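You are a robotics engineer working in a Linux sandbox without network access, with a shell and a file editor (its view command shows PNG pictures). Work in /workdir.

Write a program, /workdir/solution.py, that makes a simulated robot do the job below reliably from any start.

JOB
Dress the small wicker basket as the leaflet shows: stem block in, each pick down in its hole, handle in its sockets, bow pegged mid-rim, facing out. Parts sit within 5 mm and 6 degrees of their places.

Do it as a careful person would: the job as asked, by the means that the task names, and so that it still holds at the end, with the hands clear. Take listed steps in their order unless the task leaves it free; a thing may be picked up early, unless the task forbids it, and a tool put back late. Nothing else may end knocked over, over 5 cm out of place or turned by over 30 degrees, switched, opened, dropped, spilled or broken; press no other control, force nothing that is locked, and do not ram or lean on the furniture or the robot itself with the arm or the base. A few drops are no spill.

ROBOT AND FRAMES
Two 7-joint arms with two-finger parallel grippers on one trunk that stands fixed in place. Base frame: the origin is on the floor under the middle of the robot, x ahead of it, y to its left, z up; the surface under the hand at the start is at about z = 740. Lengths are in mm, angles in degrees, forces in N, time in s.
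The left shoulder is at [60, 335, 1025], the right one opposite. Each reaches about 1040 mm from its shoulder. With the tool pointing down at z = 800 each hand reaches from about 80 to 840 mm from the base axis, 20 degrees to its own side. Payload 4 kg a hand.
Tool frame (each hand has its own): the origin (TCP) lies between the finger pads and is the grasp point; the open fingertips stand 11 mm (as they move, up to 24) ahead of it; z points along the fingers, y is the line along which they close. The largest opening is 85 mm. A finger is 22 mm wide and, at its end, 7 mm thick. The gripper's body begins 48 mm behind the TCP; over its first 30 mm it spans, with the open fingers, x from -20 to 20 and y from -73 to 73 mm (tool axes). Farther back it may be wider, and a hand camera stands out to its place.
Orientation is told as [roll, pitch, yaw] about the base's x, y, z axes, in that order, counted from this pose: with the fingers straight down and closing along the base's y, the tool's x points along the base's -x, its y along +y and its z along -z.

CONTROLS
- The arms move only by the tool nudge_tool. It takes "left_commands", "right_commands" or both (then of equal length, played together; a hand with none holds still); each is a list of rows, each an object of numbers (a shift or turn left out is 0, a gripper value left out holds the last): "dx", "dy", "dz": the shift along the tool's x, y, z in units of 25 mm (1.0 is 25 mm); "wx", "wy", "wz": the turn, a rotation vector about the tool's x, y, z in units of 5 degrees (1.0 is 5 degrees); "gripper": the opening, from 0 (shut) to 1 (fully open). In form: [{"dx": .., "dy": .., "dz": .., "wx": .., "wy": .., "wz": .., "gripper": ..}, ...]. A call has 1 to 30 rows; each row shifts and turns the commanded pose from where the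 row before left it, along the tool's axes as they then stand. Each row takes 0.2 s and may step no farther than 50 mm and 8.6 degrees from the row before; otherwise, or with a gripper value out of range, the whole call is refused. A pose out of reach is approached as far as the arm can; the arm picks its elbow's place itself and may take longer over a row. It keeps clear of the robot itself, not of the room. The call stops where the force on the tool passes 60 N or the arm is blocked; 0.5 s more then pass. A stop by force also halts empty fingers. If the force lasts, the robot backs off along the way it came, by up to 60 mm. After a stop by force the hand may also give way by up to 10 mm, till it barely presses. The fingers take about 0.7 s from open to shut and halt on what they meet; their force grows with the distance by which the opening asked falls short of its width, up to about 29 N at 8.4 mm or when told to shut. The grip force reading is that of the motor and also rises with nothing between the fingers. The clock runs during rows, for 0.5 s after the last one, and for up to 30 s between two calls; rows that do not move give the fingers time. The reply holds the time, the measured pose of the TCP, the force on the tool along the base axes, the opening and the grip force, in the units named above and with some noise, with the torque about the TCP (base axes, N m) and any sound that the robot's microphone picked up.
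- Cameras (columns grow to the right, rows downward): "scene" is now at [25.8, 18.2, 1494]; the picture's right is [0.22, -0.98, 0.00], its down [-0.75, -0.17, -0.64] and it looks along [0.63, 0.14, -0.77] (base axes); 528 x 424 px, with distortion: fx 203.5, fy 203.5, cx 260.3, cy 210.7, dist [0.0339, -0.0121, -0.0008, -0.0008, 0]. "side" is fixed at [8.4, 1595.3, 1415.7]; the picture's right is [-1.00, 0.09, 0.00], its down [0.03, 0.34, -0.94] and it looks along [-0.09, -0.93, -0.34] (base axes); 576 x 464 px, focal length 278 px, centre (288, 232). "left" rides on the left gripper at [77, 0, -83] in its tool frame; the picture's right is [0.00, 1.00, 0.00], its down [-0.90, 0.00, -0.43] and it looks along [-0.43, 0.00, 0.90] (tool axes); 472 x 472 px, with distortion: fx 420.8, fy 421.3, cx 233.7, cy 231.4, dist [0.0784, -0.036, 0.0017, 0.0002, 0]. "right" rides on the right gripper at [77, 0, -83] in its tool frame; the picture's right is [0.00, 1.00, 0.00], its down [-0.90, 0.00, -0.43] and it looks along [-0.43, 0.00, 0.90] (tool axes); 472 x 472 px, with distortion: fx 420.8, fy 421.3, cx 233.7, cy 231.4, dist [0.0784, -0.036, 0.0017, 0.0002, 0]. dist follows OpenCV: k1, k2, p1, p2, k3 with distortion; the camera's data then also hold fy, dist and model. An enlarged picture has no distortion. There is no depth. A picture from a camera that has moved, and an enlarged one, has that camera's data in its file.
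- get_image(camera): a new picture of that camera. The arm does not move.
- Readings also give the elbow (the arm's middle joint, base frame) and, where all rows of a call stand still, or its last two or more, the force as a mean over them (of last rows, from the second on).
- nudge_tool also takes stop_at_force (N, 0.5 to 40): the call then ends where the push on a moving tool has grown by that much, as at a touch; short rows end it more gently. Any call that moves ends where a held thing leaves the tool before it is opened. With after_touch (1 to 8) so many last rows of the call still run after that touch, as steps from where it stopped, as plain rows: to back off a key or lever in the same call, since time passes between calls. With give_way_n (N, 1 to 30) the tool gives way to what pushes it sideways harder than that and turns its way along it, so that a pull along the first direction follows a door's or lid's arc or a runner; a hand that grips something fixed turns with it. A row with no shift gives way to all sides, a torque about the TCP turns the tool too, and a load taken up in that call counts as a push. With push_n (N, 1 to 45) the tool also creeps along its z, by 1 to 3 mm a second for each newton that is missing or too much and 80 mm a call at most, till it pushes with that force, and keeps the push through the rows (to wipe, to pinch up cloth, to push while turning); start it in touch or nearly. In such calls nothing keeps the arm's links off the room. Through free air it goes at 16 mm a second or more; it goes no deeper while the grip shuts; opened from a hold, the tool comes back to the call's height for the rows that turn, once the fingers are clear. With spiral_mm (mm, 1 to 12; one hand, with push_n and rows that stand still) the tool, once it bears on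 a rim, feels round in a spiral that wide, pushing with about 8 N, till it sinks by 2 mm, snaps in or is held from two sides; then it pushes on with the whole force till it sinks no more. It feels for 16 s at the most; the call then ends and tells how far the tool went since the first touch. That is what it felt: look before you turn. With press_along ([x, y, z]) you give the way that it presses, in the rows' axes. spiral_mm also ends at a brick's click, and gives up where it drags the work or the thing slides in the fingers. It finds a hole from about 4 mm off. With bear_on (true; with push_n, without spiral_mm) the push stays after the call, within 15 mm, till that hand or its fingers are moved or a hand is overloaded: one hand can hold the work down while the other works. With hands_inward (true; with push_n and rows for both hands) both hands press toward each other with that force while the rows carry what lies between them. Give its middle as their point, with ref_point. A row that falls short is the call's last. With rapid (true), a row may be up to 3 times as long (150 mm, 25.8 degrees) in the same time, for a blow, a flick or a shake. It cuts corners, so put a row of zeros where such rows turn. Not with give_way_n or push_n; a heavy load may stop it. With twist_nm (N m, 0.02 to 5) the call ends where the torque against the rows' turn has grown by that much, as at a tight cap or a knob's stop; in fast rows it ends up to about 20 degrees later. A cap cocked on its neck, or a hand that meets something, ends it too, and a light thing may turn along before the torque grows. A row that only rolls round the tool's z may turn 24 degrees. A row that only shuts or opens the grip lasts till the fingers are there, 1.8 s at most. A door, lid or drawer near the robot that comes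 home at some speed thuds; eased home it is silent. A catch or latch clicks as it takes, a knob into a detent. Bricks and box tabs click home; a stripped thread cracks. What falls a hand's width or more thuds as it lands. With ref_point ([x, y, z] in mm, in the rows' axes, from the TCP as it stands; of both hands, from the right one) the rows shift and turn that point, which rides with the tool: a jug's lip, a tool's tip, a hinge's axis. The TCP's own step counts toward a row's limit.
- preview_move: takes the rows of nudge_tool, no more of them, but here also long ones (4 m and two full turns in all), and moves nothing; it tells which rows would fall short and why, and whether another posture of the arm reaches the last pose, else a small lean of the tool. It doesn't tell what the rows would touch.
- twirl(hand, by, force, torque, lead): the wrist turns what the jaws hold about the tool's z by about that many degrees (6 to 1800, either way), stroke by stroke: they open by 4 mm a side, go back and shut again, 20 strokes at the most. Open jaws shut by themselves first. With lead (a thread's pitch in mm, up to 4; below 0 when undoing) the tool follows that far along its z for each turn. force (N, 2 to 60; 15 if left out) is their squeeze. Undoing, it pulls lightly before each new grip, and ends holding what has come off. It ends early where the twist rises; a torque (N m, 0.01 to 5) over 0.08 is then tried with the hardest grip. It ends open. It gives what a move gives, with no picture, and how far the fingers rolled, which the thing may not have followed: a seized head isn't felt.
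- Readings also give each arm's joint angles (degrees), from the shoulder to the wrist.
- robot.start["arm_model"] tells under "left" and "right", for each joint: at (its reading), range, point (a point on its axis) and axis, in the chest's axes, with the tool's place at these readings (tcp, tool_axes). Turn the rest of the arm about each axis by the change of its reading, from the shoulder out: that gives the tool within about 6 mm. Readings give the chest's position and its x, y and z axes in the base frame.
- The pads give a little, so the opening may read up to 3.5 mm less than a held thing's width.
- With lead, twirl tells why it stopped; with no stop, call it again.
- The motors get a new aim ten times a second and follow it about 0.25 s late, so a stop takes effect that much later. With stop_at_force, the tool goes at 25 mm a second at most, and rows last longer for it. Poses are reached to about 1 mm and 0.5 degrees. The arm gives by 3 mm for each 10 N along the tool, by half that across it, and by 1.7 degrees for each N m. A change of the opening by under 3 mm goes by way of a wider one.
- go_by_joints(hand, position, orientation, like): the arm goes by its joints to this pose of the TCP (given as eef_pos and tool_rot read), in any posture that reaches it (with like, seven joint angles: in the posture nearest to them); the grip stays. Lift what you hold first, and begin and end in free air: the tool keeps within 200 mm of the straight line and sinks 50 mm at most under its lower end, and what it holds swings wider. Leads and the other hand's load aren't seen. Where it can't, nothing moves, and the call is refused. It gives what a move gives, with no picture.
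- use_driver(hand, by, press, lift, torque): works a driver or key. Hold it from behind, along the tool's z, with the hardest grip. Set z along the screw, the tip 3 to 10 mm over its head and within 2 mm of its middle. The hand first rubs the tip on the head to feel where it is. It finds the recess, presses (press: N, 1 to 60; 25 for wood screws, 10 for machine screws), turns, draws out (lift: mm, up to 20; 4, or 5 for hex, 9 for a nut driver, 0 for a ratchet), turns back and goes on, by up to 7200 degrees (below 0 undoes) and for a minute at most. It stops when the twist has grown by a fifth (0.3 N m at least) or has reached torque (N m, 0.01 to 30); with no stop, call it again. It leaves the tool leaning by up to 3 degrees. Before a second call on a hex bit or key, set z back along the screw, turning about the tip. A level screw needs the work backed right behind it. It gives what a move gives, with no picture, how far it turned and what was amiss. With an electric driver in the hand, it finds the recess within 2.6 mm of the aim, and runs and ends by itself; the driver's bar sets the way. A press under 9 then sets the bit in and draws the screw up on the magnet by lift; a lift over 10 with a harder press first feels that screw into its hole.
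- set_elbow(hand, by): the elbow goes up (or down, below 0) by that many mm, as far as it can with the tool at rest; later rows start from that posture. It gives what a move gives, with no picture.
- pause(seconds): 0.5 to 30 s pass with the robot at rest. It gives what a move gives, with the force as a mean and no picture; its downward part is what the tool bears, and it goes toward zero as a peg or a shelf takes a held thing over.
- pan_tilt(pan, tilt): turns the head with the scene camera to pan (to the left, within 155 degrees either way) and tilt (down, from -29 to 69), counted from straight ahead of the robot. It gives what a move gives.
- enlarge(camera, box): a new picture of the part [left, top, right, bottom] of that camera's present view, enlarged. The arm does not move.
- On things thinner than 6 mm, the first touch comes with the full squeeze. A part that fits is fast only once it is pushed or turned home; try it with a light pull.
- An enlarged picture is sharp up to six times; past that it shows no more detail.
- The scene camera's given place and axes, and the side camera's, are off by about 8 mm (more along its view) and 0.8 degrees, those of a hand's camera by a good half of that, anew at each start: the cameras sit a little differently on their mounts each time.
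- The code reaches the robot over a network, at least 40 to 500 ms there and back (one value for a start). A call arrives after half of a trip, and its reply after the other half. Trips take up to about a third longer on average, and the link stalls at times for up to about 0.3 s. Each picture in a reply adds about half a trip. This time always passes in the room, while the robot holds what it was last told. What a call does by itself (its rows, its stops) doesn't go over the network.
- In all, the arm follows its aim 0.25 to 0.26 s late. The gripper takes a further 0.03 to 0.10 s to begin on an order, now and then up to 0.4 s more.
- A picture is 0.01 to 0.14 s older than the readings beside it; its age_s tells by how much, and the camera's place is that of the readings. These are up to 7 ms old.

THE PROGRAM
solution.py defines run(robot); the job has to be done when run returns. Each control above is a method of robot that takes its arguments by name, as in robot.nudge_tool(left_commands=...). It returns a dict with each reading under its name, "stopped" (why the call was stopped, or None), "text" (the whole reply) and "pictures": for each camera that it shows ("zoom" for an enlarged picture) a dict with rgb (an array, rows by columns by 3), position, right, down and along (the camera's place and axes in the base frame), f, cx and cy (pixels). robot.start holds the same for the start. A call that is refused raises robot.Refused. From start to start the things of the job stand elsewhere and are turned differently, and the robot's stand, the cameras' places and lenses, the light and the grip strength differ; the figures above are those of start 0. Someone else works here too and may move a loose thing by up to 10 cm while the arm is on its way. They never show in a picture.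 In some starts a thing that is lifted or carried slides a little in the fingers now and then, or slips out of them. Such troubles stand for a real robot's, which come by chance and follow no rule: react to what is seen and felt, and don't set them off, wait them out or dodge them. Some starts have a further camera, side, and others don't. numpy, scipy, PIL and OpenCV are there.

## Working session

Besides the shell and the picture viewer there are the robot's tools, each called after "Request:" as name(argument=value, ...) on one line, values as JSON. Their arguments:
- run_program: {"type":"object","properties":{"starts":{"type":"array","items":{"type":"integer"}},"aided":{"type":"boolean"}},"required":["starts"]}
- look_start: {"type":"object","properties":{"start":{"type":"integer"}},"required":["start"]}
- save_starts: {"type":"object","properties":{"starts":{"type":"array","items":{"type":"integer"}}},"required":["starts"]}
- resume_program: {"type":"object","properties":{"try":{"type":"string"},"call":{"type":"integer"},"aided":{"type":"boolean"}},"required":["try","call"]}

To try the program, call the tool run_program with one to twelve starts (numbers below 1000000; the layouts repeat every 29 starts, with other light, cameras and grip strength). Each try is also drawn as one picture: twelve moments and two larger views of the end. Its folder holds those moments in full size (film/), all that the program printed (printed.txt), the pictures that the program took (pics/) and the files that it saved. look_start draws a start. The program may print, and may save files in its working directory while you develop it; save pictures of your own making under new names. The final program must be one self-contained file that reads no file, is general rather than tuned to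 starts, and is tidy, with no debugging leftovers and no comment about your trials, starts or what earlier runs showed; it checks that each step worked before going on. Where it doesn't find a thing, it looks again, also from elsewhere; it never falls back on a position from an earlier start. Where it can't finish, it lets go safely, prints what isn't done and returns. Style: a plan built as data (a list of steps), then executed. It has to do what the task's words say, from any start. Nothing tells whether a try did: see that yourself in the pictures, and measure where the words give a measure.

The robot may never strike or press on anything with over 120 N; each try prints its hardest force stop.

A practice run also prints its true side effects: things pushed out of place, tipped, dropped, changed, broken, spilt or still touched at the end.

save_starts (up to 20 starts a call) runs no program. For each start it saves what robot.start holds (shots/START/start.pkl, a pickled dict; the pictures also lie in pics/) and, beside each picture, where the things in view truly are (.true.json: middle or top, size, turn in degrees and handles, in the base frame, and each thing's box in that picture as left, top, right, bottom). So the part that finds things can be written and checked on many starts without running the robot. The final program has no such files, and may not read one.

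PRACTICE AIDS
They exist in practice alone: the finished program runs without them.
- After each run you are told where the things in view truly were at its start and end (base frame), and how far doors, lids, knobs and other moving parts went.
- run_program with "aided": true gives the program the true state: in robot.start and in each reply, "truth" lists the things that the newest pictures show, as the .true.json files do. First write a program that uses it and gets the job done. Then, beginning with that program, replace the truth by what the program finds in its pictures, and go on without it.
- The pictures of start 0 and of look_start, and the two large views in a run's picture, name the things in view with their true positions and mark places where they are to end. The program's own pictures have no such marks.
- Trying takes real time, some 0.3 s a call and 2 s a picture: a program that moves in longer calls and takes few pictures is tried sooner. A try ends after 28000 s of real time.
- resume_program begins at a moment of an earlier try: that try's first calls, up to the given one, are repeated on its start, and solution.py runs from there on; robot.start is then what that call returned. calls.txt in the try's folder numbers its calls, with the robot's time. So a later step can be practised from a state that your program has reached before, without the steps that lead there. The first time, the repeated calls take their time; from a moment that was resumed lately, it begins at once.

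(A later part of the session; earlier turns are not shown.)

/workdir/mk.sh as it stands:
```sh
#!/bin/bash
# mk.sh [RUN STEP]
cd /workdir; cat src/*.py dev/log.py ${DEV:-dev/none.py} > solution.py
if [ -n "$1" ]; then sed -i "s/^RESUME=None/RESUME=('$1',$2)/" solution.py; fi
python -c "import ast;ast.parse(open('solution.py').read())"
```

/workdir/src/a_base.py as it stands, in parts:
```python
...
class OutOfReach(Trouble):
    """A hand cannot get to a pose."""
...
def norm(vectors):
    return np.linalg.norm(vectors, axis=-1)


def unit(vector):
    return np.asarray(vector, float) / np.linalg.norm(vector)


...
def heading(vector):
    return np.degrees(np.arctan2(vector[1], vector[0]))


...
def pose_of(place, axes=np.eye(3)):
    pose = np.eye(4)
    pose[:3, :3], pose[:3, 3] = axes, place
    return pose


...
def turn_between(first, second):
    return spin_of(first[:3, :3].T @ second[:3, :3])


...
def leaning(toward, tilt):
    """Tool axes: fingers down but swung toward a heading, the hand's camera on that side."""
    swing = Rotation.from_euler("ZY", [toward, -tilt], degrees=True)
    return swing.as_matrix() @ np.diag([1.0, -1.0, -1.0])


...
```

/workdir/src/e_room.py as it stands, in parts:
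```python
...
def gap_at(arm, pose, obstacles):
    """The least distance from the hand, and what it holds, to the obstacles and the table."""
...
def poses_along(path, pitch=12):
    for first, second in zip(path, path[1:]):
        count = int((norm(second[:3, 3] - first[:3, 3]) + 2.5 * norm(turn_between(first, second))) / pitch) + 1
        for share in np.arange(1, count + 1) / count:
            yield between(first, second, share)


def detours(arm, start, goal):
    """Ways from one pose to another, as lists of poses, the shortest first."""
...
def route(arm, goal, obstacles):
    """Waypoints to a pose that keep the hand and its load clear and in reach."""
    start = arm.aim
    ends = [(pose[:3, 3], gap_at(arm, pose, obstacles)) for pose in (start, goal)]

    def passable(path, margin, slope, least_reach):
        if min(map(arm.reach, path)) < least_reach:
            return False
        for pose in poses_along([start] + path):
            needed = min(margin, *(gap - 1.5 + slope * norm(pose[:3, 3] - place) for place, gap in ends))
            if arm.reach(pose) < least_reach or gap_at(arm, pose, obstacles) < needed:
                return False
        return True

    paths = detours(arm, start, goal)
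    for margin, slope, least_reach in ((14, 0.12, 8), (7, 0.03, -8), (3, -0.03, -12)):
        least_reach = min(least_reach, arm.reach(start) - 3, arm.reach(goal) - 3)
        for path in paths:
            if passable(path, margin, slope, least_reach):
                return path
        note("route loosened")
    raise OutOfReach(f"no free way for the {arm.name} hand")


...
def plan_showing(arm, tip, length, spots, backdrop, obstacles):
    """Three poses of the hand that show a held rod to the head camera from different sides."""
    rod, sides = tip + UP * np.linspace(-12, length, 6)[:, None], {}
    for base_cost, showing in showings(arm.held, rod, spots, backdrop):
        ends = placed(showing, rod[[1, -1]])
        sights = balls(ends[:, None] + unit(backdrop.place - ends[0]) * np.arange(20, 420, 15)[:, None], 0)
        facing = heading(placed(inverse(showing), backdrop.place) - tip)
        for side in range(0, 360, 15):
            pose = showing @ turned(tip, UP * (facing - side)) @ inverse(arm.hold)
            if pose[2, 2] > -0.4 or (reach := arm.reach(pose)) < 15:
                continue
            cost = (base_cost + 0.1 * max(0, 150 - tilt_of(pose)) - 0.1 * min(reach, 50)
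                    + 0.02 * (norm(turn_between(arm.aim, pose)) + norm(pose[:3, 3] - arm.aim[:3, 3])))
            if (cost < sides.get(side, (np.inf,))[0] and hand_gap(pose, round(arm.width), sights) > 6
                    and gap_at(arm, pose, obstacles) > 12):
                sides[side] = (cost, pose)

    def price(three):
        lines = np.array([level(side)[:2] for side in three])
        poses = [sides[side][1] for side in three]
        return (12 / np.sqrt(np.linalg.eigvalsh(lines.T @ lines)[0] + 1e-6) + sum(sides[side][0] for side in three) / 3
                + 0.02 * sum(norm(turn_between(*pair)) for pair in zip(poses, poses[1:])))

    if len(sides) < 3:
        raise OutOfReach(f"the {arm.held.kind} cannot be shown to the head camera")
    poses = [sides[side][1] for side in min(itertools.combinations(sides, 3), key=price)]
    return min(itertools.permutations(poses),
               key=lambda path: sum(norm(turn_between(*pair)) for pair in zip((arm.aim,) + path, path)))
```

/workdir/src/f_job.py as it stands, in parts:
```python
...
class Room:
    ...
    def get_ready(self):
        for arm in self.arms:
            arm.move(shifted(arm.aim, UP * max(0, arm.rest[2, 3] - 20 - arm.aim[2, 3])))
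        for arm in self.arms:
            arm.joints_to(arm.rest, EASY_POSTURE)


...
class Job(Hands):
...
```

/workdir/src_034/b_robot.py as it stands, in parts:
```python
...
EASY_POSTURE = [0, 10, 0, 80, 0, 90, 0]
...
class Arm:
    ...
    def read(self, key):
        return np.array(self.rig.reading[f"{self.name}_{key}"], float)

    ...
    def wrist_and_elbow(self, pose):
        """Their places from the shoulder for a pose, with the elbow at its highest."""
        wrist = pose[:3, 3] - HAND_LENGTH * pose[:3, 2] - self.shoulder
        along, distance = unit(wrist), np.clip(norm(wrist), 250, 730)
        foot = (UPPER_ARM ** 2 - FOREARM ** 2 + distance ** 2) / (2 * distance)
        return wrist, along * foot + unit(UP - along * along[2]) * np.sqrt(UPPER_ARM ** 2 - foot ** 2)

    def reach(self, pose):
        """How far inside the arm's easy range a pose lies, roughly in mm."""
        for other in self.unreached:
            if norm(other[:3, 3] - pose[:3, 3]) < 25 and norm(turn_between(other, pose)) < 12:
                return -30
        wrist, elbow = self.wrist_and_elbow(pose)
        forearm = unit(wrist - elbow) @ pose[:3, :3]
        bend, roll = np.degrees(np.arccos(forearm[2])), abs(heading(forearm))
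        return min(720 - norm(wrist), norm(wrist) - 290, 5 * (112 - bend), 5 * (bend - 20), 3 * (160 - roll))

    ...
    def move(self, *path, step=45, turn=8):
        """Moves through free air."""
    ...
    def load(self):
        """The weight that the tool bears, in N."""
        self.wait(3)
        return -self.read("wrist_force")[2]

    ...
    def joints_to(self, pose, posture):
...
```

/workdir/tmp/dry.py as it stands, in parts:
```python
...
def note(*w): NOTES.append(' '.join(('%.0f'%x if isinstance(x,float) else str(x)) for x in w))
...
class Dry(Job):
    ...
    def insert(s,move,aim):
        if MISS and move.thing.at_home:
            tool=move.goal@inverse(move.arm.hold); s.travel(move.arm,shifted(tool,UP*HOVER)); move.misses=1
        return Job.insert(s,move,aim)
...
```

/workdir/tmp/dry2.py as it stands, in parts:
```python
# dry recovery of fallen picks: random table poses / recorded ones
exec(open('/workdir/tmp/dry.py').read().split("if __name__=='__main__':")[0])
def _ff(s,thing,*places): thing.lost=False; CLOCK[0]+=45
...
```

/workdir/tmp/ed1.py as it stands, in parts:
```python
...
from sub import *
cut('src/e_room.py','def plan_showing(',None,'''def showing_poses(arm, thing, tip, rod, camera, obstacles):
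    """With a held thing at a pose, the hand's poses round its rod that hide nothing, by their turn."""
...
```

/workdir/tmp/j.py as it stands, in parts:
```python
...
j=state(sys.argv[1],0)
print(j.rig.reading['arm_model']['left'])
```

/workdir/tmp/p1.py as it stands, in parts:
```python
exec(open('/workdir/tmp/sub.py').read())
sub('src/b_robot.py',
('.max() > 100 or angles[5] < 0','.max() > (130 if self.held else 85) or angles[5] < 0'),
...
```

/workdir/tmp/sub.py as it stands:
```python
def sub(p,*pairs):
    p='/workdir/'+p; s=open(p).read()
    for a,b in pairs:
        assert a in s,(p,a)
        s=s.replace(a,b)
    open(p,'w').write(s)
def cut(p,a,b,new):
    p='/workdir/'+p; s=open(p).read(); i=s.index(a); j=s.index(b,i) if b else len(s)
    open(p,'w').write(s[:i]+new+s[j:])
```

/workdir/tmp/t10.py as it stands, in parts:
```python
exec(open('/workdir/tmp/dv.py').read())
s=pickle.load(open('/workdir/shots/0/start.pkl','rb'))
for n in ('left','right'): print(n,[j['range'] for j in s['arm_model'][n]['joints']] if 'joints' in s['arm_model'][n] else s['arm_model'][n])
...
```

```bash
cd /workdir; pkill -f dry2.py; python - <<'EOF'
import sys,pickle; sys.path.insert(0,'/workdir/tmp')
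from sub import *
m=pickle.load(open('shots/0/start.pkl','rb'))['arm_model']['left']
print({k:(v if k!='joints' else [j['range'] for j in v]) for k,v in m.items()} if isinstance(m,dict) else m)
sub('src/b_robot.py',('3 * (160 - roll))','1.2 * (160 - roll))'))
sub('src/e_room.py',('(reach := arm.reach(pose)) < 15','(reach := arm.reach(pose)) < 35'),('0.1 * min(reach, 50)','0.1 * min(reach, 80)'))
cut('src/e_room.py','    def passable(path','    raise OutOfReach(f"no free way','''    @cache
    def passable(leg, margin, slope, least_reach):
        poses = list(poses_along(np.frombuffer(leg).reshape(2, 4, 4)))
        return all(arm.reach(pose) >= least_reach for pose in poses[::-2]) and all(
            gap_at(arm, pose, obstacles)
            >= min(margin, *(gap - 1.5 + slope * norm(pose[:3, 3] - place) for place, gap in ends))
            for pose in poses)

    paths = detours(arm, start, goal)
    for margin, slope, least_reach in ((14, 0.12, 8), (7, 0.03, -8), (3, -0.03, -12)):
        least_reach = min(least_reach, arm.reach(start) - 3, arm.reach(goal) - 3)
        for path in paths:
            if min(map(arm.reach, path)) >= least_reach and all(
                    passable(np.array(leg).tobytes(), margin, slope, least_reach)
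                    for leg in zip([start] + path, path)):
                return path
        note("route loosened")
''')
EOF
(timeout 560 python tmp/dry2.py 1 30 > tmp/o1.txt 2>&1 &) ; timeout 560 python tmp/dry2.py 2 30 > tmp/o2.txt; sleep 15; cat tmp/o1.txt tmp/o2.txt | cut -c1-260
```

```text
{'at': [1.09, 5.86, -17.17, 82.85, 1.73, 91.55, 161.88], 'range': [[-175.0, 175.0], [-126.0, 126.0], [-175.0, 175.0], [2.0, 145.0], [-175.0, 175.0], [-117.0, 117.0], [-175.0, 175.0]], 'point': [[60.0, 330.0, -128.4], [60.1, 335.4, 0.0], [81.7, 341.3, 209.3], [101.2, 334.9, 418.8], [297.2, 264.0, 424.6], [397.8, 230.9, 427.5], [397.7, 230.7, 260.0]], 'axis': [[0.0, 0.0, -1.0], [0.0191, 0.9998, 0.0], [0.102, -0.0019, 0.9948], [0.3119, 0.9497, -0.0301], [0.95, -0.3111, 0.0271], [0.3112, 0.9503, 0.0], [0.0001, -0.0001, -1.0]], 'slides': [False, False, False, False, False, False, False], 'tcp': [397.8, 230.7, 118.0], 'tool_axes': [[-1.0, 0.0002, -0.0001], [0.0002, 1.0, -0.0001], [0.0001, -0.0001, -1.0]]}
13 cotton 7 [-208.  168.] tip -35 gap 13 ok 5s cpu r:tilt50/at85/drop0/block show lean [50, 50, 25] sides [-120, -150, 150] turn 77 tool [41, 18, 33]  loose 0
14 eucalyptus 5 [-168.  122.] tip -86 gap 20 ok 4s cpu l:tilt60/at75/drop18/block show lean [50, 50, 80] sides [60, 75, 150] turn 175 tool [21, 13, 25]  loose 0
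1 willow 3 [-160.   58.] tip -88 gap 20 ok 4s cpu l:tilt60/at85/drop0/block show lean [50, 50, 80] sides [75, 90, 165] turn 174 tool [20, 11, 23]  loose 0
22 willow 3 [-106. -123.] tip -48 gap 20 ok 2s cpu r:tilt50/at85/drop0/block show lean [25, 50, 50] sides [165, -150, -90] turn 164 tool [33, 1, 2]  loose 0
20 willow 4 [ -76. -152.] tip -4 gap 4 ok 2s cpu r:tilt40/at180/drop0/block show lean [25, 25, 25] sides [15, -45, 75] turn 135 tool [16, 65, 30]  loose 0
27 willow 4 [-120.  -84.] tip 89 gap 20 FAIL the willow cannot be shown to the head camera 1s cpu r:tilt70/at85/drop9/block loose 0
22 willow 4 [  72. -208.] tip -128 gap 4 ok 9s cpu r:tilt90/at95/drop0/None r:tilt50/at180/drop0/block show lean [25, 50, 50] sides [-75, 0, 15] turn 80 tool [27, 31, 42]  loose 0
   SLOW 10s left willow lay_down [760. 375. 838.] tilt 18 to -73 cam 32 wrist 693 bend 75 roll 17 gap 20 -> [512.  15. 820.] tilt 45 to 35 cam 128 wrist 524 bend 58 roll -133 gap 10
   SLOW 7s left None travel [477. -10. 813.] tilt 45 to 35 cam 128 wrist 528 bend 60 roll -131 gap 12 -> [ 340.  500. 1150.] tilt 10 to 0 cam 0 wrist 513 bend 84 roll -36 gap 20
   SLOW 10s right willow measure_hold [513.  20. 800.] tilt 21 to 77 cam 93 wrist 500 bend 30 roll 87 gap 20 -> [507. 126. 792.] tilt 63 to 59 cam 147 wrist 390 bend 59 roll -96 gap 13
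   SLOW 11s right willow measure_hold [ 563.  184. 1190.] tilt 63 to 59 cam 147 wrist 552 bend 22 roll 148 gap 20 -> [507. 126. 792.] tilt 63 to 59 cam 147 wrist 390 bend 59 roll -96 gap 13
13 willow 1 [108. 255.] tip -145 gap 20 FAIL no free way for the right hand 47s cpu l:tilt80/at95/drop0/None by joints left [-25. by joints left [-25. r:tilt60/at85/drop0/block show lean [80, 80, 80] sides [60, 45, -15] turn 87 tool [23, 21, 63]  by joints rig
0 eucalyptus 5 [-108.  -23.] tip -41 gap 1 ok 2s cpu r:tilt60/at149/drop0/block show lean [25, 50, 50] sides [150, -105, -120] turn 188 tool [35, 10, 15]  loose 0
1 eucalyptus 5 [  60. -167.] tip 168 gap 1 ok 8s cpu r:tilt80/at85/drop0/None r:tilt50/at149/drop0/block show lean [25, 50, 50] sides [-165, -105, -60] turn 96 tool [27, 20, 53]  loose 0
28 cotton 7 [-120.  131.] tip -36 gap 1 ok 7s cpu r:tilt50/at85/drop0/block show lean [50, 50, 25] sides [-45, -75, -135] turn 79 tool [39, 16, 35]  loose 0
5 willow 2 [-135. -119.] tip -10 gap 5 ok 2s cpu r:tilt60/at85/drop0/block show lean [80, 80, 50] sides [105, 75, 0] turn 180 tool [24, 24, 35]  loose 0
3 willow 1 [ 91. 117.] tip 150 gap 4 ok 17s cpu l:tilt100/at180/drop0/None by joints left [ -6. !!reach -13 left [40 r:tilt60/at85/drop0/block show lean [80, 50, 50] sides [30, -30, -45] turn 82 tool [63, 11, 18]  loose 5
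11 willow 3 [-110.  -49.] tip 104 gap 18 ok 2s cpu l:tilt70/at75/drop24/block show lean [80, 80, 80] sides [75, 90, 15] turn 165 tool [19, 11, 17]  loose 0
16 berry 11 [-168. -123.] tip 49 gap 20 ok 7s cpu r:tilt50/at85/drop0/block show lean [80, 50, 50] sides [-15, 45, 90] turn 124 tool [65, 3, 27]  loose 0
8 willow 2 [94. 94.] tip 121 gap 18 FAIL no way to take the willow and set it down 10s cpu loose 0
0 cotton 7 [-221.   64.] tip 29 gap 20 ok 3s cpu r:tilt60/at95/drop0/block show lean [80, 80, 50] sides [120, 105, 30] turn 147 tool [20, 27, 29]  loose 0
   SLOW 15s left star measure_hold [320. -89. 838.] tilt 30 to 47 cam 47 wrist 566 bend 70 roll 135 gap 20 -> [406.  70. 796.] tilt 59 to 29 cam 116 wrist 416 bend 63 roll -109 gap 20
   SLOW 5s left star measure_hold [406.  70. 796.] tilt 59 to 29 cam 116 wrist 416 bend 63 roll -109 gap 20 -> [341.  29. 806.] tilt 28 to 132 cam 79 wrist 564 bend 76 roll 130 gap 20
24 star 9 [-223. -152.] tip 47 gap 8 ok 23s cpu l:tilt60/at75/drop15/block show lean [80, 80, 25] sides [-30, 45, 105] turn 143 tool [59, 28, 51]  by joints left [ -4. by joints left [ -4. !!reach -52 left [34 loose 6
16 berry 11 [-110.   48.] tip -98 gap 20 ok 4s cpu l:tilt50/at85/drop3/block show lean [80, 50, 25] sides [-105, -45, 15] turn 192 tool [30, 3, 31]  loose 0
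26 star 9 [-204. -141.] tip 86 gap 14 ok 2s cpu r:tilt60/at105/drop0/block show lean [80, 80, 80] sides [-135, -150, 150] turn 75 tool [21, 21, 66]  loose 0
4 willow 1 [ 27. 201.] tip -140 gap 8 ok 4s cpu l:tilt60/at85/drop0/block show lean [50, 50, 80] sides [105, 90, -165] turn 191 tool [13, 22, 35]  !!reach -36 left [56 loose 0
2 willow 3 [-159.   59.] tip -55 gap 20 ok 5s cpu l:tilt60/at85/drop0/block show lean [50, 50, 80] sides [165, -180, -105] turn 176 tool [20, 11, 24]  loose 0
16 berry 11 [ -90. -132.] tip 75 gap 5 ok 3s cpu r:tilt70/at95/drop3/block show lean [80, 80, 80] sides [135, -150, -135] turn 104 tool [61, 17, 32]  loose 0
   SLOW 15s left willow lay_down [695. 425. 839.] tilt 6 to 155 cam 6 wrist 682 bend 80 roll 0 gap 20 -> [462.  56. 820.] tilt 45 to 35 cam 128 wrist 463 bend 55 roll -123 gap 3
   SLOW 11s left None travel [427.  32. 813.] tilt 45 to 35 cam 128 wrist 469 bend 57 roll -122 gap 5 -> [ 340.  500. 1150.] tilt 10 to 0 cam 0 wrist 513 bend 84 roll -36 gap 20
7 willow 4 [ 97. 284.] tip -174 gap 9 ok 38s cpu l:tilt80/at95/drop0/None by joints left [ -8. !!reach -52 left [ 5 by joints left [ -8. r:tilt50/at180/drop0/block show lean [25, 50, 50] sides [-105, -30, -15] turn 79 tool [28, 30, 41]  loose 6
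7 willow 4 [-190.  139.] tip -60 gap 14 ok 4s cpu r:tilt60/at85/drop0/block show lean [80, 50, 25] sides [120, 60, 0] turn 132 tool [62, 12, 53]  loose 0
   SLOW 20s left willow lay_down [697. 303. 838.] tilt 7 to 142 cam -4 wrist 678 bend 79 roll 1 gap 20 -> [462. 126. 819.] tilt 45 to 35 cam 128 wrist 403 bend 49 roll -115 gap -1
   SLOW 6s left willow lay_down [ 346.  186. 1190.] tilt 45 to 35 cam 128 wrist 485 bend 95 roll -162 gap 20 -> [462. 126. 819.] tilt 45 to 35 cam 128 wrist 403 bend 49 roll -115 gap -1
9 willow 1 [171. 246.] tip 175 gap 20 FAIL no free way for the left hand 31s cpu l:tilt80/at75/drop0/None by joints left [-17. !!reach -49 left [ 5 loose 6
6 willow 1 [117.  55.] tip 162 gap 0 FAIL the left hand has no room to turn 10s cpu l:tilt110/at180/drop0/None by joints left [-14. loose 6
   SLOW 15s left None approach [ 586.  237. 1023.] tilt 25 to 0 cam 0 wrist 493 bend 43 roll 19 gap 20 -> [470. 193. 813.] tilt 42 to 31 cam 110 wrist 339 bend 41 roll -124 gap 20
   SLOW 20s left None approach [ 545.  167. 1130.] tilt 42 to 31 cam 110 wrist 530 bend 68 roll 162 gap 20 -> [470. 193. 813.] tilt 42 to 31 cam 110 wrist 339 bend 41 roll -124 gap 20
28 eucalyptus 0 [-79.  26.] tip 97 gap 1 FAIL no free way for the left hand 36s cpu l:tilt70/at75/drop21/block by joints left [-39. loose 6
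6 eucalyptus 5 [-164.   13.] tip -105 gap 20 ok 4s cpu l:tilt50/at65/drop18/block show lean [50, 50, 50] sides [45, 75, 150] turn 156 tool [14, 9, 17]  loose 0
24 willow 4 [-185. -135.] tip 36 gap 6 ok 5s cpu l:tilt50/at85/drop0/block show lean [25, 50, 50] sides [30, -45, -60] turn 96 tool [41, 4, 8]  loose 0
5 cotton 10 [-191.  -66.] tip -24 gap 20 ok 5s cpu r:tilt60/at95/drop0/block show lean [50, 80, 80] sides [-60, 0, 60] turn 186 tool [42, 45, 26]  !!reach -20 right [4 loose 2
   SLOW 15s right berry measure_hold [427. 238. 847.] tilt 31 to 119 cam -110 wrist 626 bend 57 roll -130 gap 20 -> [456. 130. 796.] tilt 61 to -17 cam -108 wrist 568 bend 68 roll 128 gap 20
25 berry 6 [ -98. -115.] tip 70 gap 13 ok 18s cpu r:tilt70/at95/drop9/block show lean [80, 50, 80] sides [60, 45, 120] turn 196 tool [61, 31, 61]  by joints right [ -3 loose 3
15 berry 6 [-116.  126.] tip -34 gap 1 ok 4s cpu r:tilt70/at95/drop9/block show lean [80, 80, 80] sides [-120, -150, 150] turn 109 tool [30, 10, 61]  loose 0
14 star 9 [-141.  -92.] tip 69 gap 20 ok 3s cpu l:tilt50/at105/drop0/block show lean [25, 25, 50] sides [75, 60, -30] turn 191 tool [28, 28, 5]  loose 0
2 cotton 7 [-198.  106.] tip -18 gap 20 ok 3s cpu r:tilt60/at95/drop0/block show lean [50, 80, 80] sides [-45, 15, 75] turn 195 tool [43, 45, 24]  !!reach -21 right [4 loose 1
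1 berry 11 [-184. -160.] tip 2 gap 20 ok 4s cpu r:tilt50/at85/drop0/block show lean [50, 50, 80] sides [-105, -150, 150] turn 125 tool [27, 2, 65]  loose 0
21 willow 3 [-122.  -78.] tip 86 gap 20 ok 3s cpu r:tilt60/at85/drop0/block show lean [80, 80, 80] sides [-90, -105, 180] turn 92 tool [31, 22, 64]  loose 0
1 eucalyptus 5 [-130.  111.] tip -83 gap 18 ok 4s cpu l:tilt60/at75/drop18/block show lean [50, 50, 50] sides [45, 60, 150] turn 159 tool [20, 12, 26]  loose 0
   SLOW 5s left cotton measure_hold [621. 122. 851.] tilt 10 to 59 cam -120 wrist 607 bend 62 roll -89 gap 19 -> [610. 139. 840.] tilt 61 to -46 cam -153 wrist 364 bend 55 roll 66 gap 19
8 cotton 10 [-142. -118.] tip -5 gap 2 ok 7s cpu l:tilt60/at95/drop0/block show lean [80, 50, 50] sides [-180, -165, -90] turn 121 tool [22, 10, 61]  !!reach -17 left [60 loose 1
1 star 8 [-79.  96.] tip 84 gap 5 ok 4s cpu l:tilt100/at25/drop0/None r:tilt70/at105/drop0/block show lean [25, 80, 80] sides [-60, -15, 45] turn 198 tool [52, 64, 11]  loose 0
27 willow 3 [-190.   -6.] tip -76 gap 20 ok 4s cpu l:tilt60/at85/drop0/block show lean [50, 50, 80] sides [-90, -75, 15] turn 184 tool [21, 12, 37]  loose 0
4 cotton 10 [-202. -126.] tip 17 gap 20 ok 3s cpu r:tilt60/at95/drop0/block show lean [80, 80, 50] sides [105, 60, -15] turn 189 tool [35, 25, 28]  loose 0
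8 star 8 [ 50. 157.] tip 180 gap 4 FAIL no way to take the star and set it down 6s cpu loose 0
   SLOW 8s left berry measure_hold [538. 270. 801.] tilt 15 to -137 cam -86 wrist 541 bend 58 roll -93 gap 20 -> [586. 266. 795.] tilt 53 to -48 cam -136 wrist 379 bend 50 roll 103 gap 14
26 berry 6 [-181.  110.] tip -79 gap 20 ok 12s cpu l:tilt70/at95/drop9/block show lean [80, 80, 80] sides [120, 135, -150] turn 94 tool [29, 15, 53]  !!reach -23 left [58 loose 2
   SLOW 11s right cotton measure_hold [463.  50. 807.] tilt 20 to 83 cam 92 wrist 484 bend 29 roll 82 gap 13 -> [457. 154. 797.] tilt 62 to 59 cam 147 wrist 370 bend 60 roll -95 gap 18
   SLOW 15s right cotton measure_hold [ 375.   53. 1190.] tilt 62 to 59 cam 147 wrist 388 bend 18 roll 150 gap 20 -> [457. 154. 797.] tilt 62 to 59 cam 147 wrist 370 bend 60 roll -95 gap 18
18 cotton 10 [-162. -155.] tip -10 gap 20 FAIL no free way for the right hand 29s cpu r:tilt60/at95/drop0/block show lean [80, 80, 80] sides [90, 75, 15] turn 88 tool [24, 20, 62]  by joints right [ 21 loose 6
   SLOW 10s right cotton measure_hold [463.  50. 807.] tilt 20 to 83 cam 92 wrist 484 bend 29 roll 82 gap 13 -> [457. 154. 797.] tilt 62 to 59 cam 147 wrist 370 bend 60 roll -95 gap 18
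   SLOW 14s right cotton measure_hold [ 375.   53. 1190.] tilt 62 to 59 cam 147 wrist 388 bend 18 roll 150 gap 20 -> [457. 154. 797.] tilt 62 to 59 cam 147 wrist 370 bend 60 roll -95 gap 18
18 cotton 10 [-136.  -10.] tip -9 gap 0 FAIL no free way for the right hand 27s cpu r:tilt60/at95/drop0/block show lean [80, 80, 80] sides [0, -15, -75] turn 88 tool [24, 20, 62]  by joints right [ 21 loose 6
   SLOW 9s left None travel [422.  20. 811.] tilt 46 to 31 cam 128 wrist 463 bend 56 roll -114 gap 20 -> [ 340.  500. 1150.] tilt 10 to 0 cam 0 wrist 513 bend 84 roll -36 gap 20
25 star 8 [ 11. 178.] tip -124 gap 1 ok 22s cpu l:tilt80/at95/drop6/None by joints left [-41. r:tilt70/at105/drop0/None by joints left [-41. r:tilt70/at105/drop0/None r:tilt70/at105/drop0/block show lean [50, 25, 80] sides [-45, -60, 45] turn 210 tool [29, 53,
3 willow 2 [-139.  108.] tip -15 gap 2 ok 4s cpu r:tilt50/at85/drop0/block show lean [25, 50, 50] sides [75, 135, 165] turn 80 tool [34, 17, 40]  loose 0
4 star 8 [-164.  -27.] tip 102 gap 20 ok 2s cpu r:tilt60/at105/drop0/block show lean [50, 50, 80] sides [60, 30, -30] turn 109 tool [18, 11, 64]  loose 0
7 cotton 10 [-117.  -77.] tip 93 gap 20 ok 7s cpu r:tilt70/at95/drop3/block show lean [80, 80, 80] sides [-105, -45, -30] turn 98 tool [61, 10, 17]  loose 0
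17 berry 6 [-160.  -90.] tip 34 gap 20 ok 6s cpu r:tilt70/at95/drop9/block show lean [80, 80, 50] sides [-75, -105, 180] turn 170 tool [12, 22, 33]  loose 0
14 berry 6 [-211.  107.] tip 14 gap 20 ok 7s cpu r:tilt70/at95/drop9/block show lean [80, 80, 80] sides [-165, 180, 75] turn 198 tool [34, 21, 35]  loose 0
14 cotton 7 [-89. 156.] tip -127 gap 20 ok 7s cpu l:tilt60/at95/drop0/block show lean [80, 80, 80] sides [180, 150, -105] turn 204 tool [20, 35, 25]  loose 1
   SLOW 16s right cotton measure_hold [423. 138. 807.] tilt 25 to 154 cam 112 wrist 638 bend 72 roll 83 gap 17 -> [443. 128. 797.] tilt 60 to 59 cam 146 wrist 345 bend 62 roll -95 gap 20
5 cotton 7 [-193.   56.] tip 46 gap 20 ok 19s cpu r:tilt60/at95/drop0/block show lean [80, 80, 80] sides [15, 0, -75] turn 113 tool [36, 25, 60]  !!reach -23 right [4 loose 2
7 star 9 [-174.  -69.] tip -35 gap 20 ok 2s cpu r:tilt70/at105/drop0/block show lean [50, 25, 80] sides [-60, -75, 30] turn 207 tool [27, 52, 11]  loose 0
   SLOW 13s right cotton measure_hold [430.  60. 807.] tilt 24 to 121 cam 83 wrist 525 bend 48 roll 75 gap 16 -> [473. 160. 796.] tilt 63 to 59 cam 147 wrist 384 bend 60 roll -95 gap 14
   SLOW 15s right cotton measure_hold [ 390.   60. 1190.] tilt 63 to 59 cam 147 wrist 392 bend 18 roll 160 gap 20 -> [473. 160. 796.] tilt 63 to 59 cam 147 wrist 384 bend 60 roll -95 gap 14
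20 cotton 10 [-193. -158.] tip -31 gap 9 FAIL no free way for the right hand 32s cpu r:tilt60/at95/drop0/block show lean [80, 80, 80] sides [45, 30, -45] turn 105 tool [35, 24, 63]  by joints right [ 34 loose 6
13 star 8 [-164.   78.] tip -53 gap 20 ok 2s cpu l:tilt50/at105/drop0/block show lean [80, 50, 25] sides [135, -165, -105] turn 198 tool [31, 20, 28]  loose 0
   SLOW 12s left cotton measure_hold [517. 210. 851.] tilt 12 to 92 cam -116 wrist 513 bend 55 roll -86 gap 13 -> [499. 139. 803.] tilt 43 to -64 cam -140 wrist 346 bend 39 roll 126 gap 20
   SLOW 5s left cotton insert [499. 139. 803.] tilt 43 to -64 cam -140 wrist 346 bend 39 roll 126 gap 20 -> [580.  94. 974.] tilt 60 to 13 cam -167 wrist 411 bend 50 roll -42 gap 18
   SLOW 6s left cotton insert [499. 139. 803.] tilt 43 to -64 cam -140 wrist 346 bend 39 roll 126 gap 20 -> [ 499.  139. 1190.] tilt 43 to -64 cam -140 wrist 523 bend 68 roll -144 gap 20
11 cotton 10 [-187.   35.] tip -50 gap 20 ok 28s cpu l:tilt60/at95/drop0/block show lean [80, 50, 80] sides [-150, -105, -60] turn 120 tool [46, 12, 43]  !!reach -24 left [49 by joints left [  3. loose 8
4 willow 2 [-126. -108.] tip 21 gap 0 ok 4s cpu r:tilt50/at85/drop0/block show lean [50, 50, 80] sides [45, 0, -60] turn 122 tool [25, 1, 65]  loose 0
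ok 26
```

```bash
cd /workdir; cat > dev/e20.py <<'EOF'

def run(robot):
    job=Job(robot); job.get_ready()
    def show(a,tag):
        p=a.aim; w,e=a.wrist_and_elbow(p); f=unit(w-e)@p[:3,:3]
        note(a.name[0],tag,'err %.0f %.0f'%(norm(a.pose[:3,3]-p[:3,3]),norm(turn_between(a.pose,p))),a.read('joint angles').round().astype(int).tolist(),'elb z %.0f'%a.read('elbow')[2],'model w %.0f b %.0f r %.0f'%(norm(w),np.degrees(np.arccos(f[2])),heading(f)))
    def mv(a,p,tag):
        try: a.move(p,step=30)
        except Trouble as t: tag+=' SHORT'
        a.aim=p if 'SHORT' not in tag else a.aim
        show(a,tag)
    left,right=job.arms
    for a,x,y,h in ((right,580,150,0),(right,580,150,30),(right,580,150,-30),(left,580,150,0),(left,580,150,-30),(left,580,150,30),(left,500,30,0),(left,500,30,-30),(left,720,100,0)):
        a.joints_to(pose_of([x-80,y,1080],leaning(h,10)),EASY_POSTURE); note('---',x,y,h)
        for tilt in (50,70): mv(a,pose_of([x,y,1010],leaning(h,tilt)),f't{tilt}')
        mv(a,pose_of([x-80,y,1080],leaning(h,10)),'back')
        a.joints_to(a.rest,EASY_POSTURE)
EOF
DEV=dev/e20.py ./mk.sh
```

```text
(no output)
```

Request:
run_program(starts=[0], aided=true)

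```text
start 0: the program ran to its end; ended at 160 s after 49 calls; force stops 0; side effects: none; picture: runs/035_start0/film.png
truly, at the start (base frame, mm): small wicker basket middle [623.0, 144.0, 795.0], turned -87.0 degrees; drilled stem block middle [488.0, 193.0, 762.0], turned -90.0 degrees; red berry pick middle [495.0, -141.0, 827.0], turned -90.0 degrees; cotton boll pick middle [420.0, 383.0, 825.0], turned -90.0 degrees; yellow star pick middle [421.0, -64.0, 833.0], turned -90.0 degrees; yellow star pick middle [496.0, 460.0, 833.0], turned -90.0 degrees; cotton boll pick middle [420.0, -141.0, 825.0], turned -90.0 degrees; red berry pick middle [421.0, 459.0, 827.0], turned -90.0 degrees; eucalyptus pick middle [494.0, 383.0, 835.0], turned -90.0 degrees; willow leaf pick middle [569.0, -64.0, 853.0], turned -90.0 degrees; willow leaf pick middle [569.0, 460.0, 853.0], turned -90.0 degrees; willow leaf pick middle [569.0, -140.0, 853.0], turned -90.0 degrees; willow leaf pick middle [569.0, 385.0, 853.0], turned -90.0 degrees; eucalyptus pick middle [494.0, -65.0, 835.0], turned -90.0 degrees; twisted basket handle middle [555.0, 558.0, 849.0], turned 0.0 degrees; pegged gingham bow middle [539.0, -238.0, 826.0], turned -90.0 degrees
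truly, at the end (base frame, mm): small wicker basket middle [623.0, 144.0, 795.0], turned -87.0 degrees; drilled stem block middle [488.0, 193.0, 762.0], turned -90.0 degrees; red berry pick middle [495.0, -141.0, 827.0], turned -90.0 degrees; cotton boll pick middle [420.0, 383.0, 825.0], turned -90.0 degrees; yellow star pick middle [421.0, -64.0, 833.0], turned -90.0 degrees; yellow star pick middle [496.0, 460.0, 833.0], turned -90.0 degrees; cotton boll pick middle [420.0, -141.0, 825.0], turned -90.0 degrees; red berry pick middle [421.0, 459.0, 827.0], turned -90.0 degrees; eucalyptus pick middle [494.0, 383.0, 835.0], turned -90.0 degrees; willow leaf pick middle [569.0, -64.0, 853.0], turned -90.0 degrees; willow leaf pick middle [569.0, 460.0, 853.0], turned -90.0 degrees; willow leaf pick middle [569.0, -140.0, 853.0], turned -90.0 degrees; willow leaf pick middle [569.0, 385.0, 853.0], turned -90.0 degrees; eucalyptus pick middle [494.0, -65.0, 835.0], turned -90.0 degrees; twisted basket handle middle [555.0, 558.0, 849.0], turned 0.0 degrees; pegged gingham bow middle [539.0, -238.0, 826.0], turned -90.0 degrees
```

```bash
cd /workdir; cat runs/035_start0/out.txt | cut -c1-130
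```

```text
  20 --- 580 150 0
  22 r t50 err 1 0 [70, 41, 21, 75, 42, 44, -84] elb z 1340 model w 591 b 52 r -92
  24 r t70 err 1 0 [93, 54, 52, 88, 54, 28, -112] elb z 1268 model w 544 b 58 r -126
  26 r back err 1 0 [51, 48, 0, 28, 8, 98, -50] elb z 1307 model w 717 b 99 r -50
  35 --- 580 150 30
  38 r t50 err 2 0 [48, 31, -2, 92, 63, 17, -74] elb z 1384 model w 517 b 17 r -74
  41 r t70 err 1 0 [93, 55, 71, 110, 25, -31, -71] elb z 1264 model w 442 b 37 r -159
  44 r back err 1 0 [47, 44, -6, 36, 7, 90, -20] elb z 1331 model w 703 b 92 r -19
  55 --- 580 150 -30
  57 r t50 err 1 0 [53, 64, -38, 34, 83, 99, -100] elb z 1214 model w 705 b 89 r -95
  59 r t70 err 1 0 [58, 68, -30, 42, 95, 102, -110] elb z 1187 model w 691 b 91 r -107
  61 r back err 1 0 [51, 60, -52, 3, 62, 116, -79] elb z 1236 model w 739 b 110 r -79
  72 --- 580 150 0
  74 l t50 err 1 0 [55, 16, 29, 120, 87, 16, -112] elb z 1429 model w 385 b 25 r 112
  76 l t70 err 1 0 [48, 24, 13, 134, 138, 50, -169] elb z 1406 model w 308 b 54 r 163
  80 l back err 1 0 [20, 16, -6, 83, 6, 72, -27] elb z 1429 model w 560 b 73 r 27
  86 --- 580 150 -30
  89 l t50 err 1 0 [-28, 21, -50, 121, -35, -4, 53] elb z 1419 model w 370 b 14 r -119
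  90 l t70 err 1 0 [-38, 42, -65, 136, -6, -45, 42] elb z 1345 model w 285 b 52 r -171
  93 l back err 1 0 [5, 17, -22, 83, 6, 72, 3] elb z 1427 model w 556 b 72 r -8
 101 --- 580 150 30
 103 l t50 err 1 0 [72, 30, 42, 103, 42, 40, -97] elb z 1387 model w 474 b 56 r 113
 105 l t70 err 1 0 [89, 48, 61, 111, 58, 31, -125] elb z 1300 model w 435 b 69 r 141
 107 l back err 1 0 [48, 19, 30, 80, -2, 77, -50] elb z 1420 model w 574 b 78 r 60
 117 --- 500 30 0
 119 l t50 err 1 0 [77, 19, 27, 115, 67, 32, -108] elb z 1425 model w 410 b 42 r 113
 121 l t70 err 1 0 [86, 30, 30, 127, 105, 46, -158] elb z 1388 model w 351 b 61 r 152
 124 l back err 1 0 [46, 16, 2, 82, 7, 75, -46] elb z 1430 model w 563 b 75 r 46
 132 --- 500 30 -30
 136 l t50 err 1 0 [68, 12, 36, 127, 22, -7, -29] elb z 1436 model w 352 b 9 r 140
 137 l t70 err 0 0 [72, 25, 42, 143, 5, -52, -19] elb z 1404 model w 263 b 53 r 176
 141 l back err 2 0 [76, 18, 49, 86, -14, 73, 3] elb z 1424 model w 553 b 72 r 12
 150 --- 720 100 0
 152 l t50 err 2 0 [54, 35, 40, 93, -2, 12, -27] elb z 1367 model w 517 b 24 r 84
 154 l t70 err 0 0 [68, 47, 57, 109, -9, -20, -34] elb z 1308 model w 447 b 41 r 150
 156 l back err 1 0 [31, 39, 20, 46, -9, 87, -17] elb z 1351 model w 680 b 87 r 24
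```

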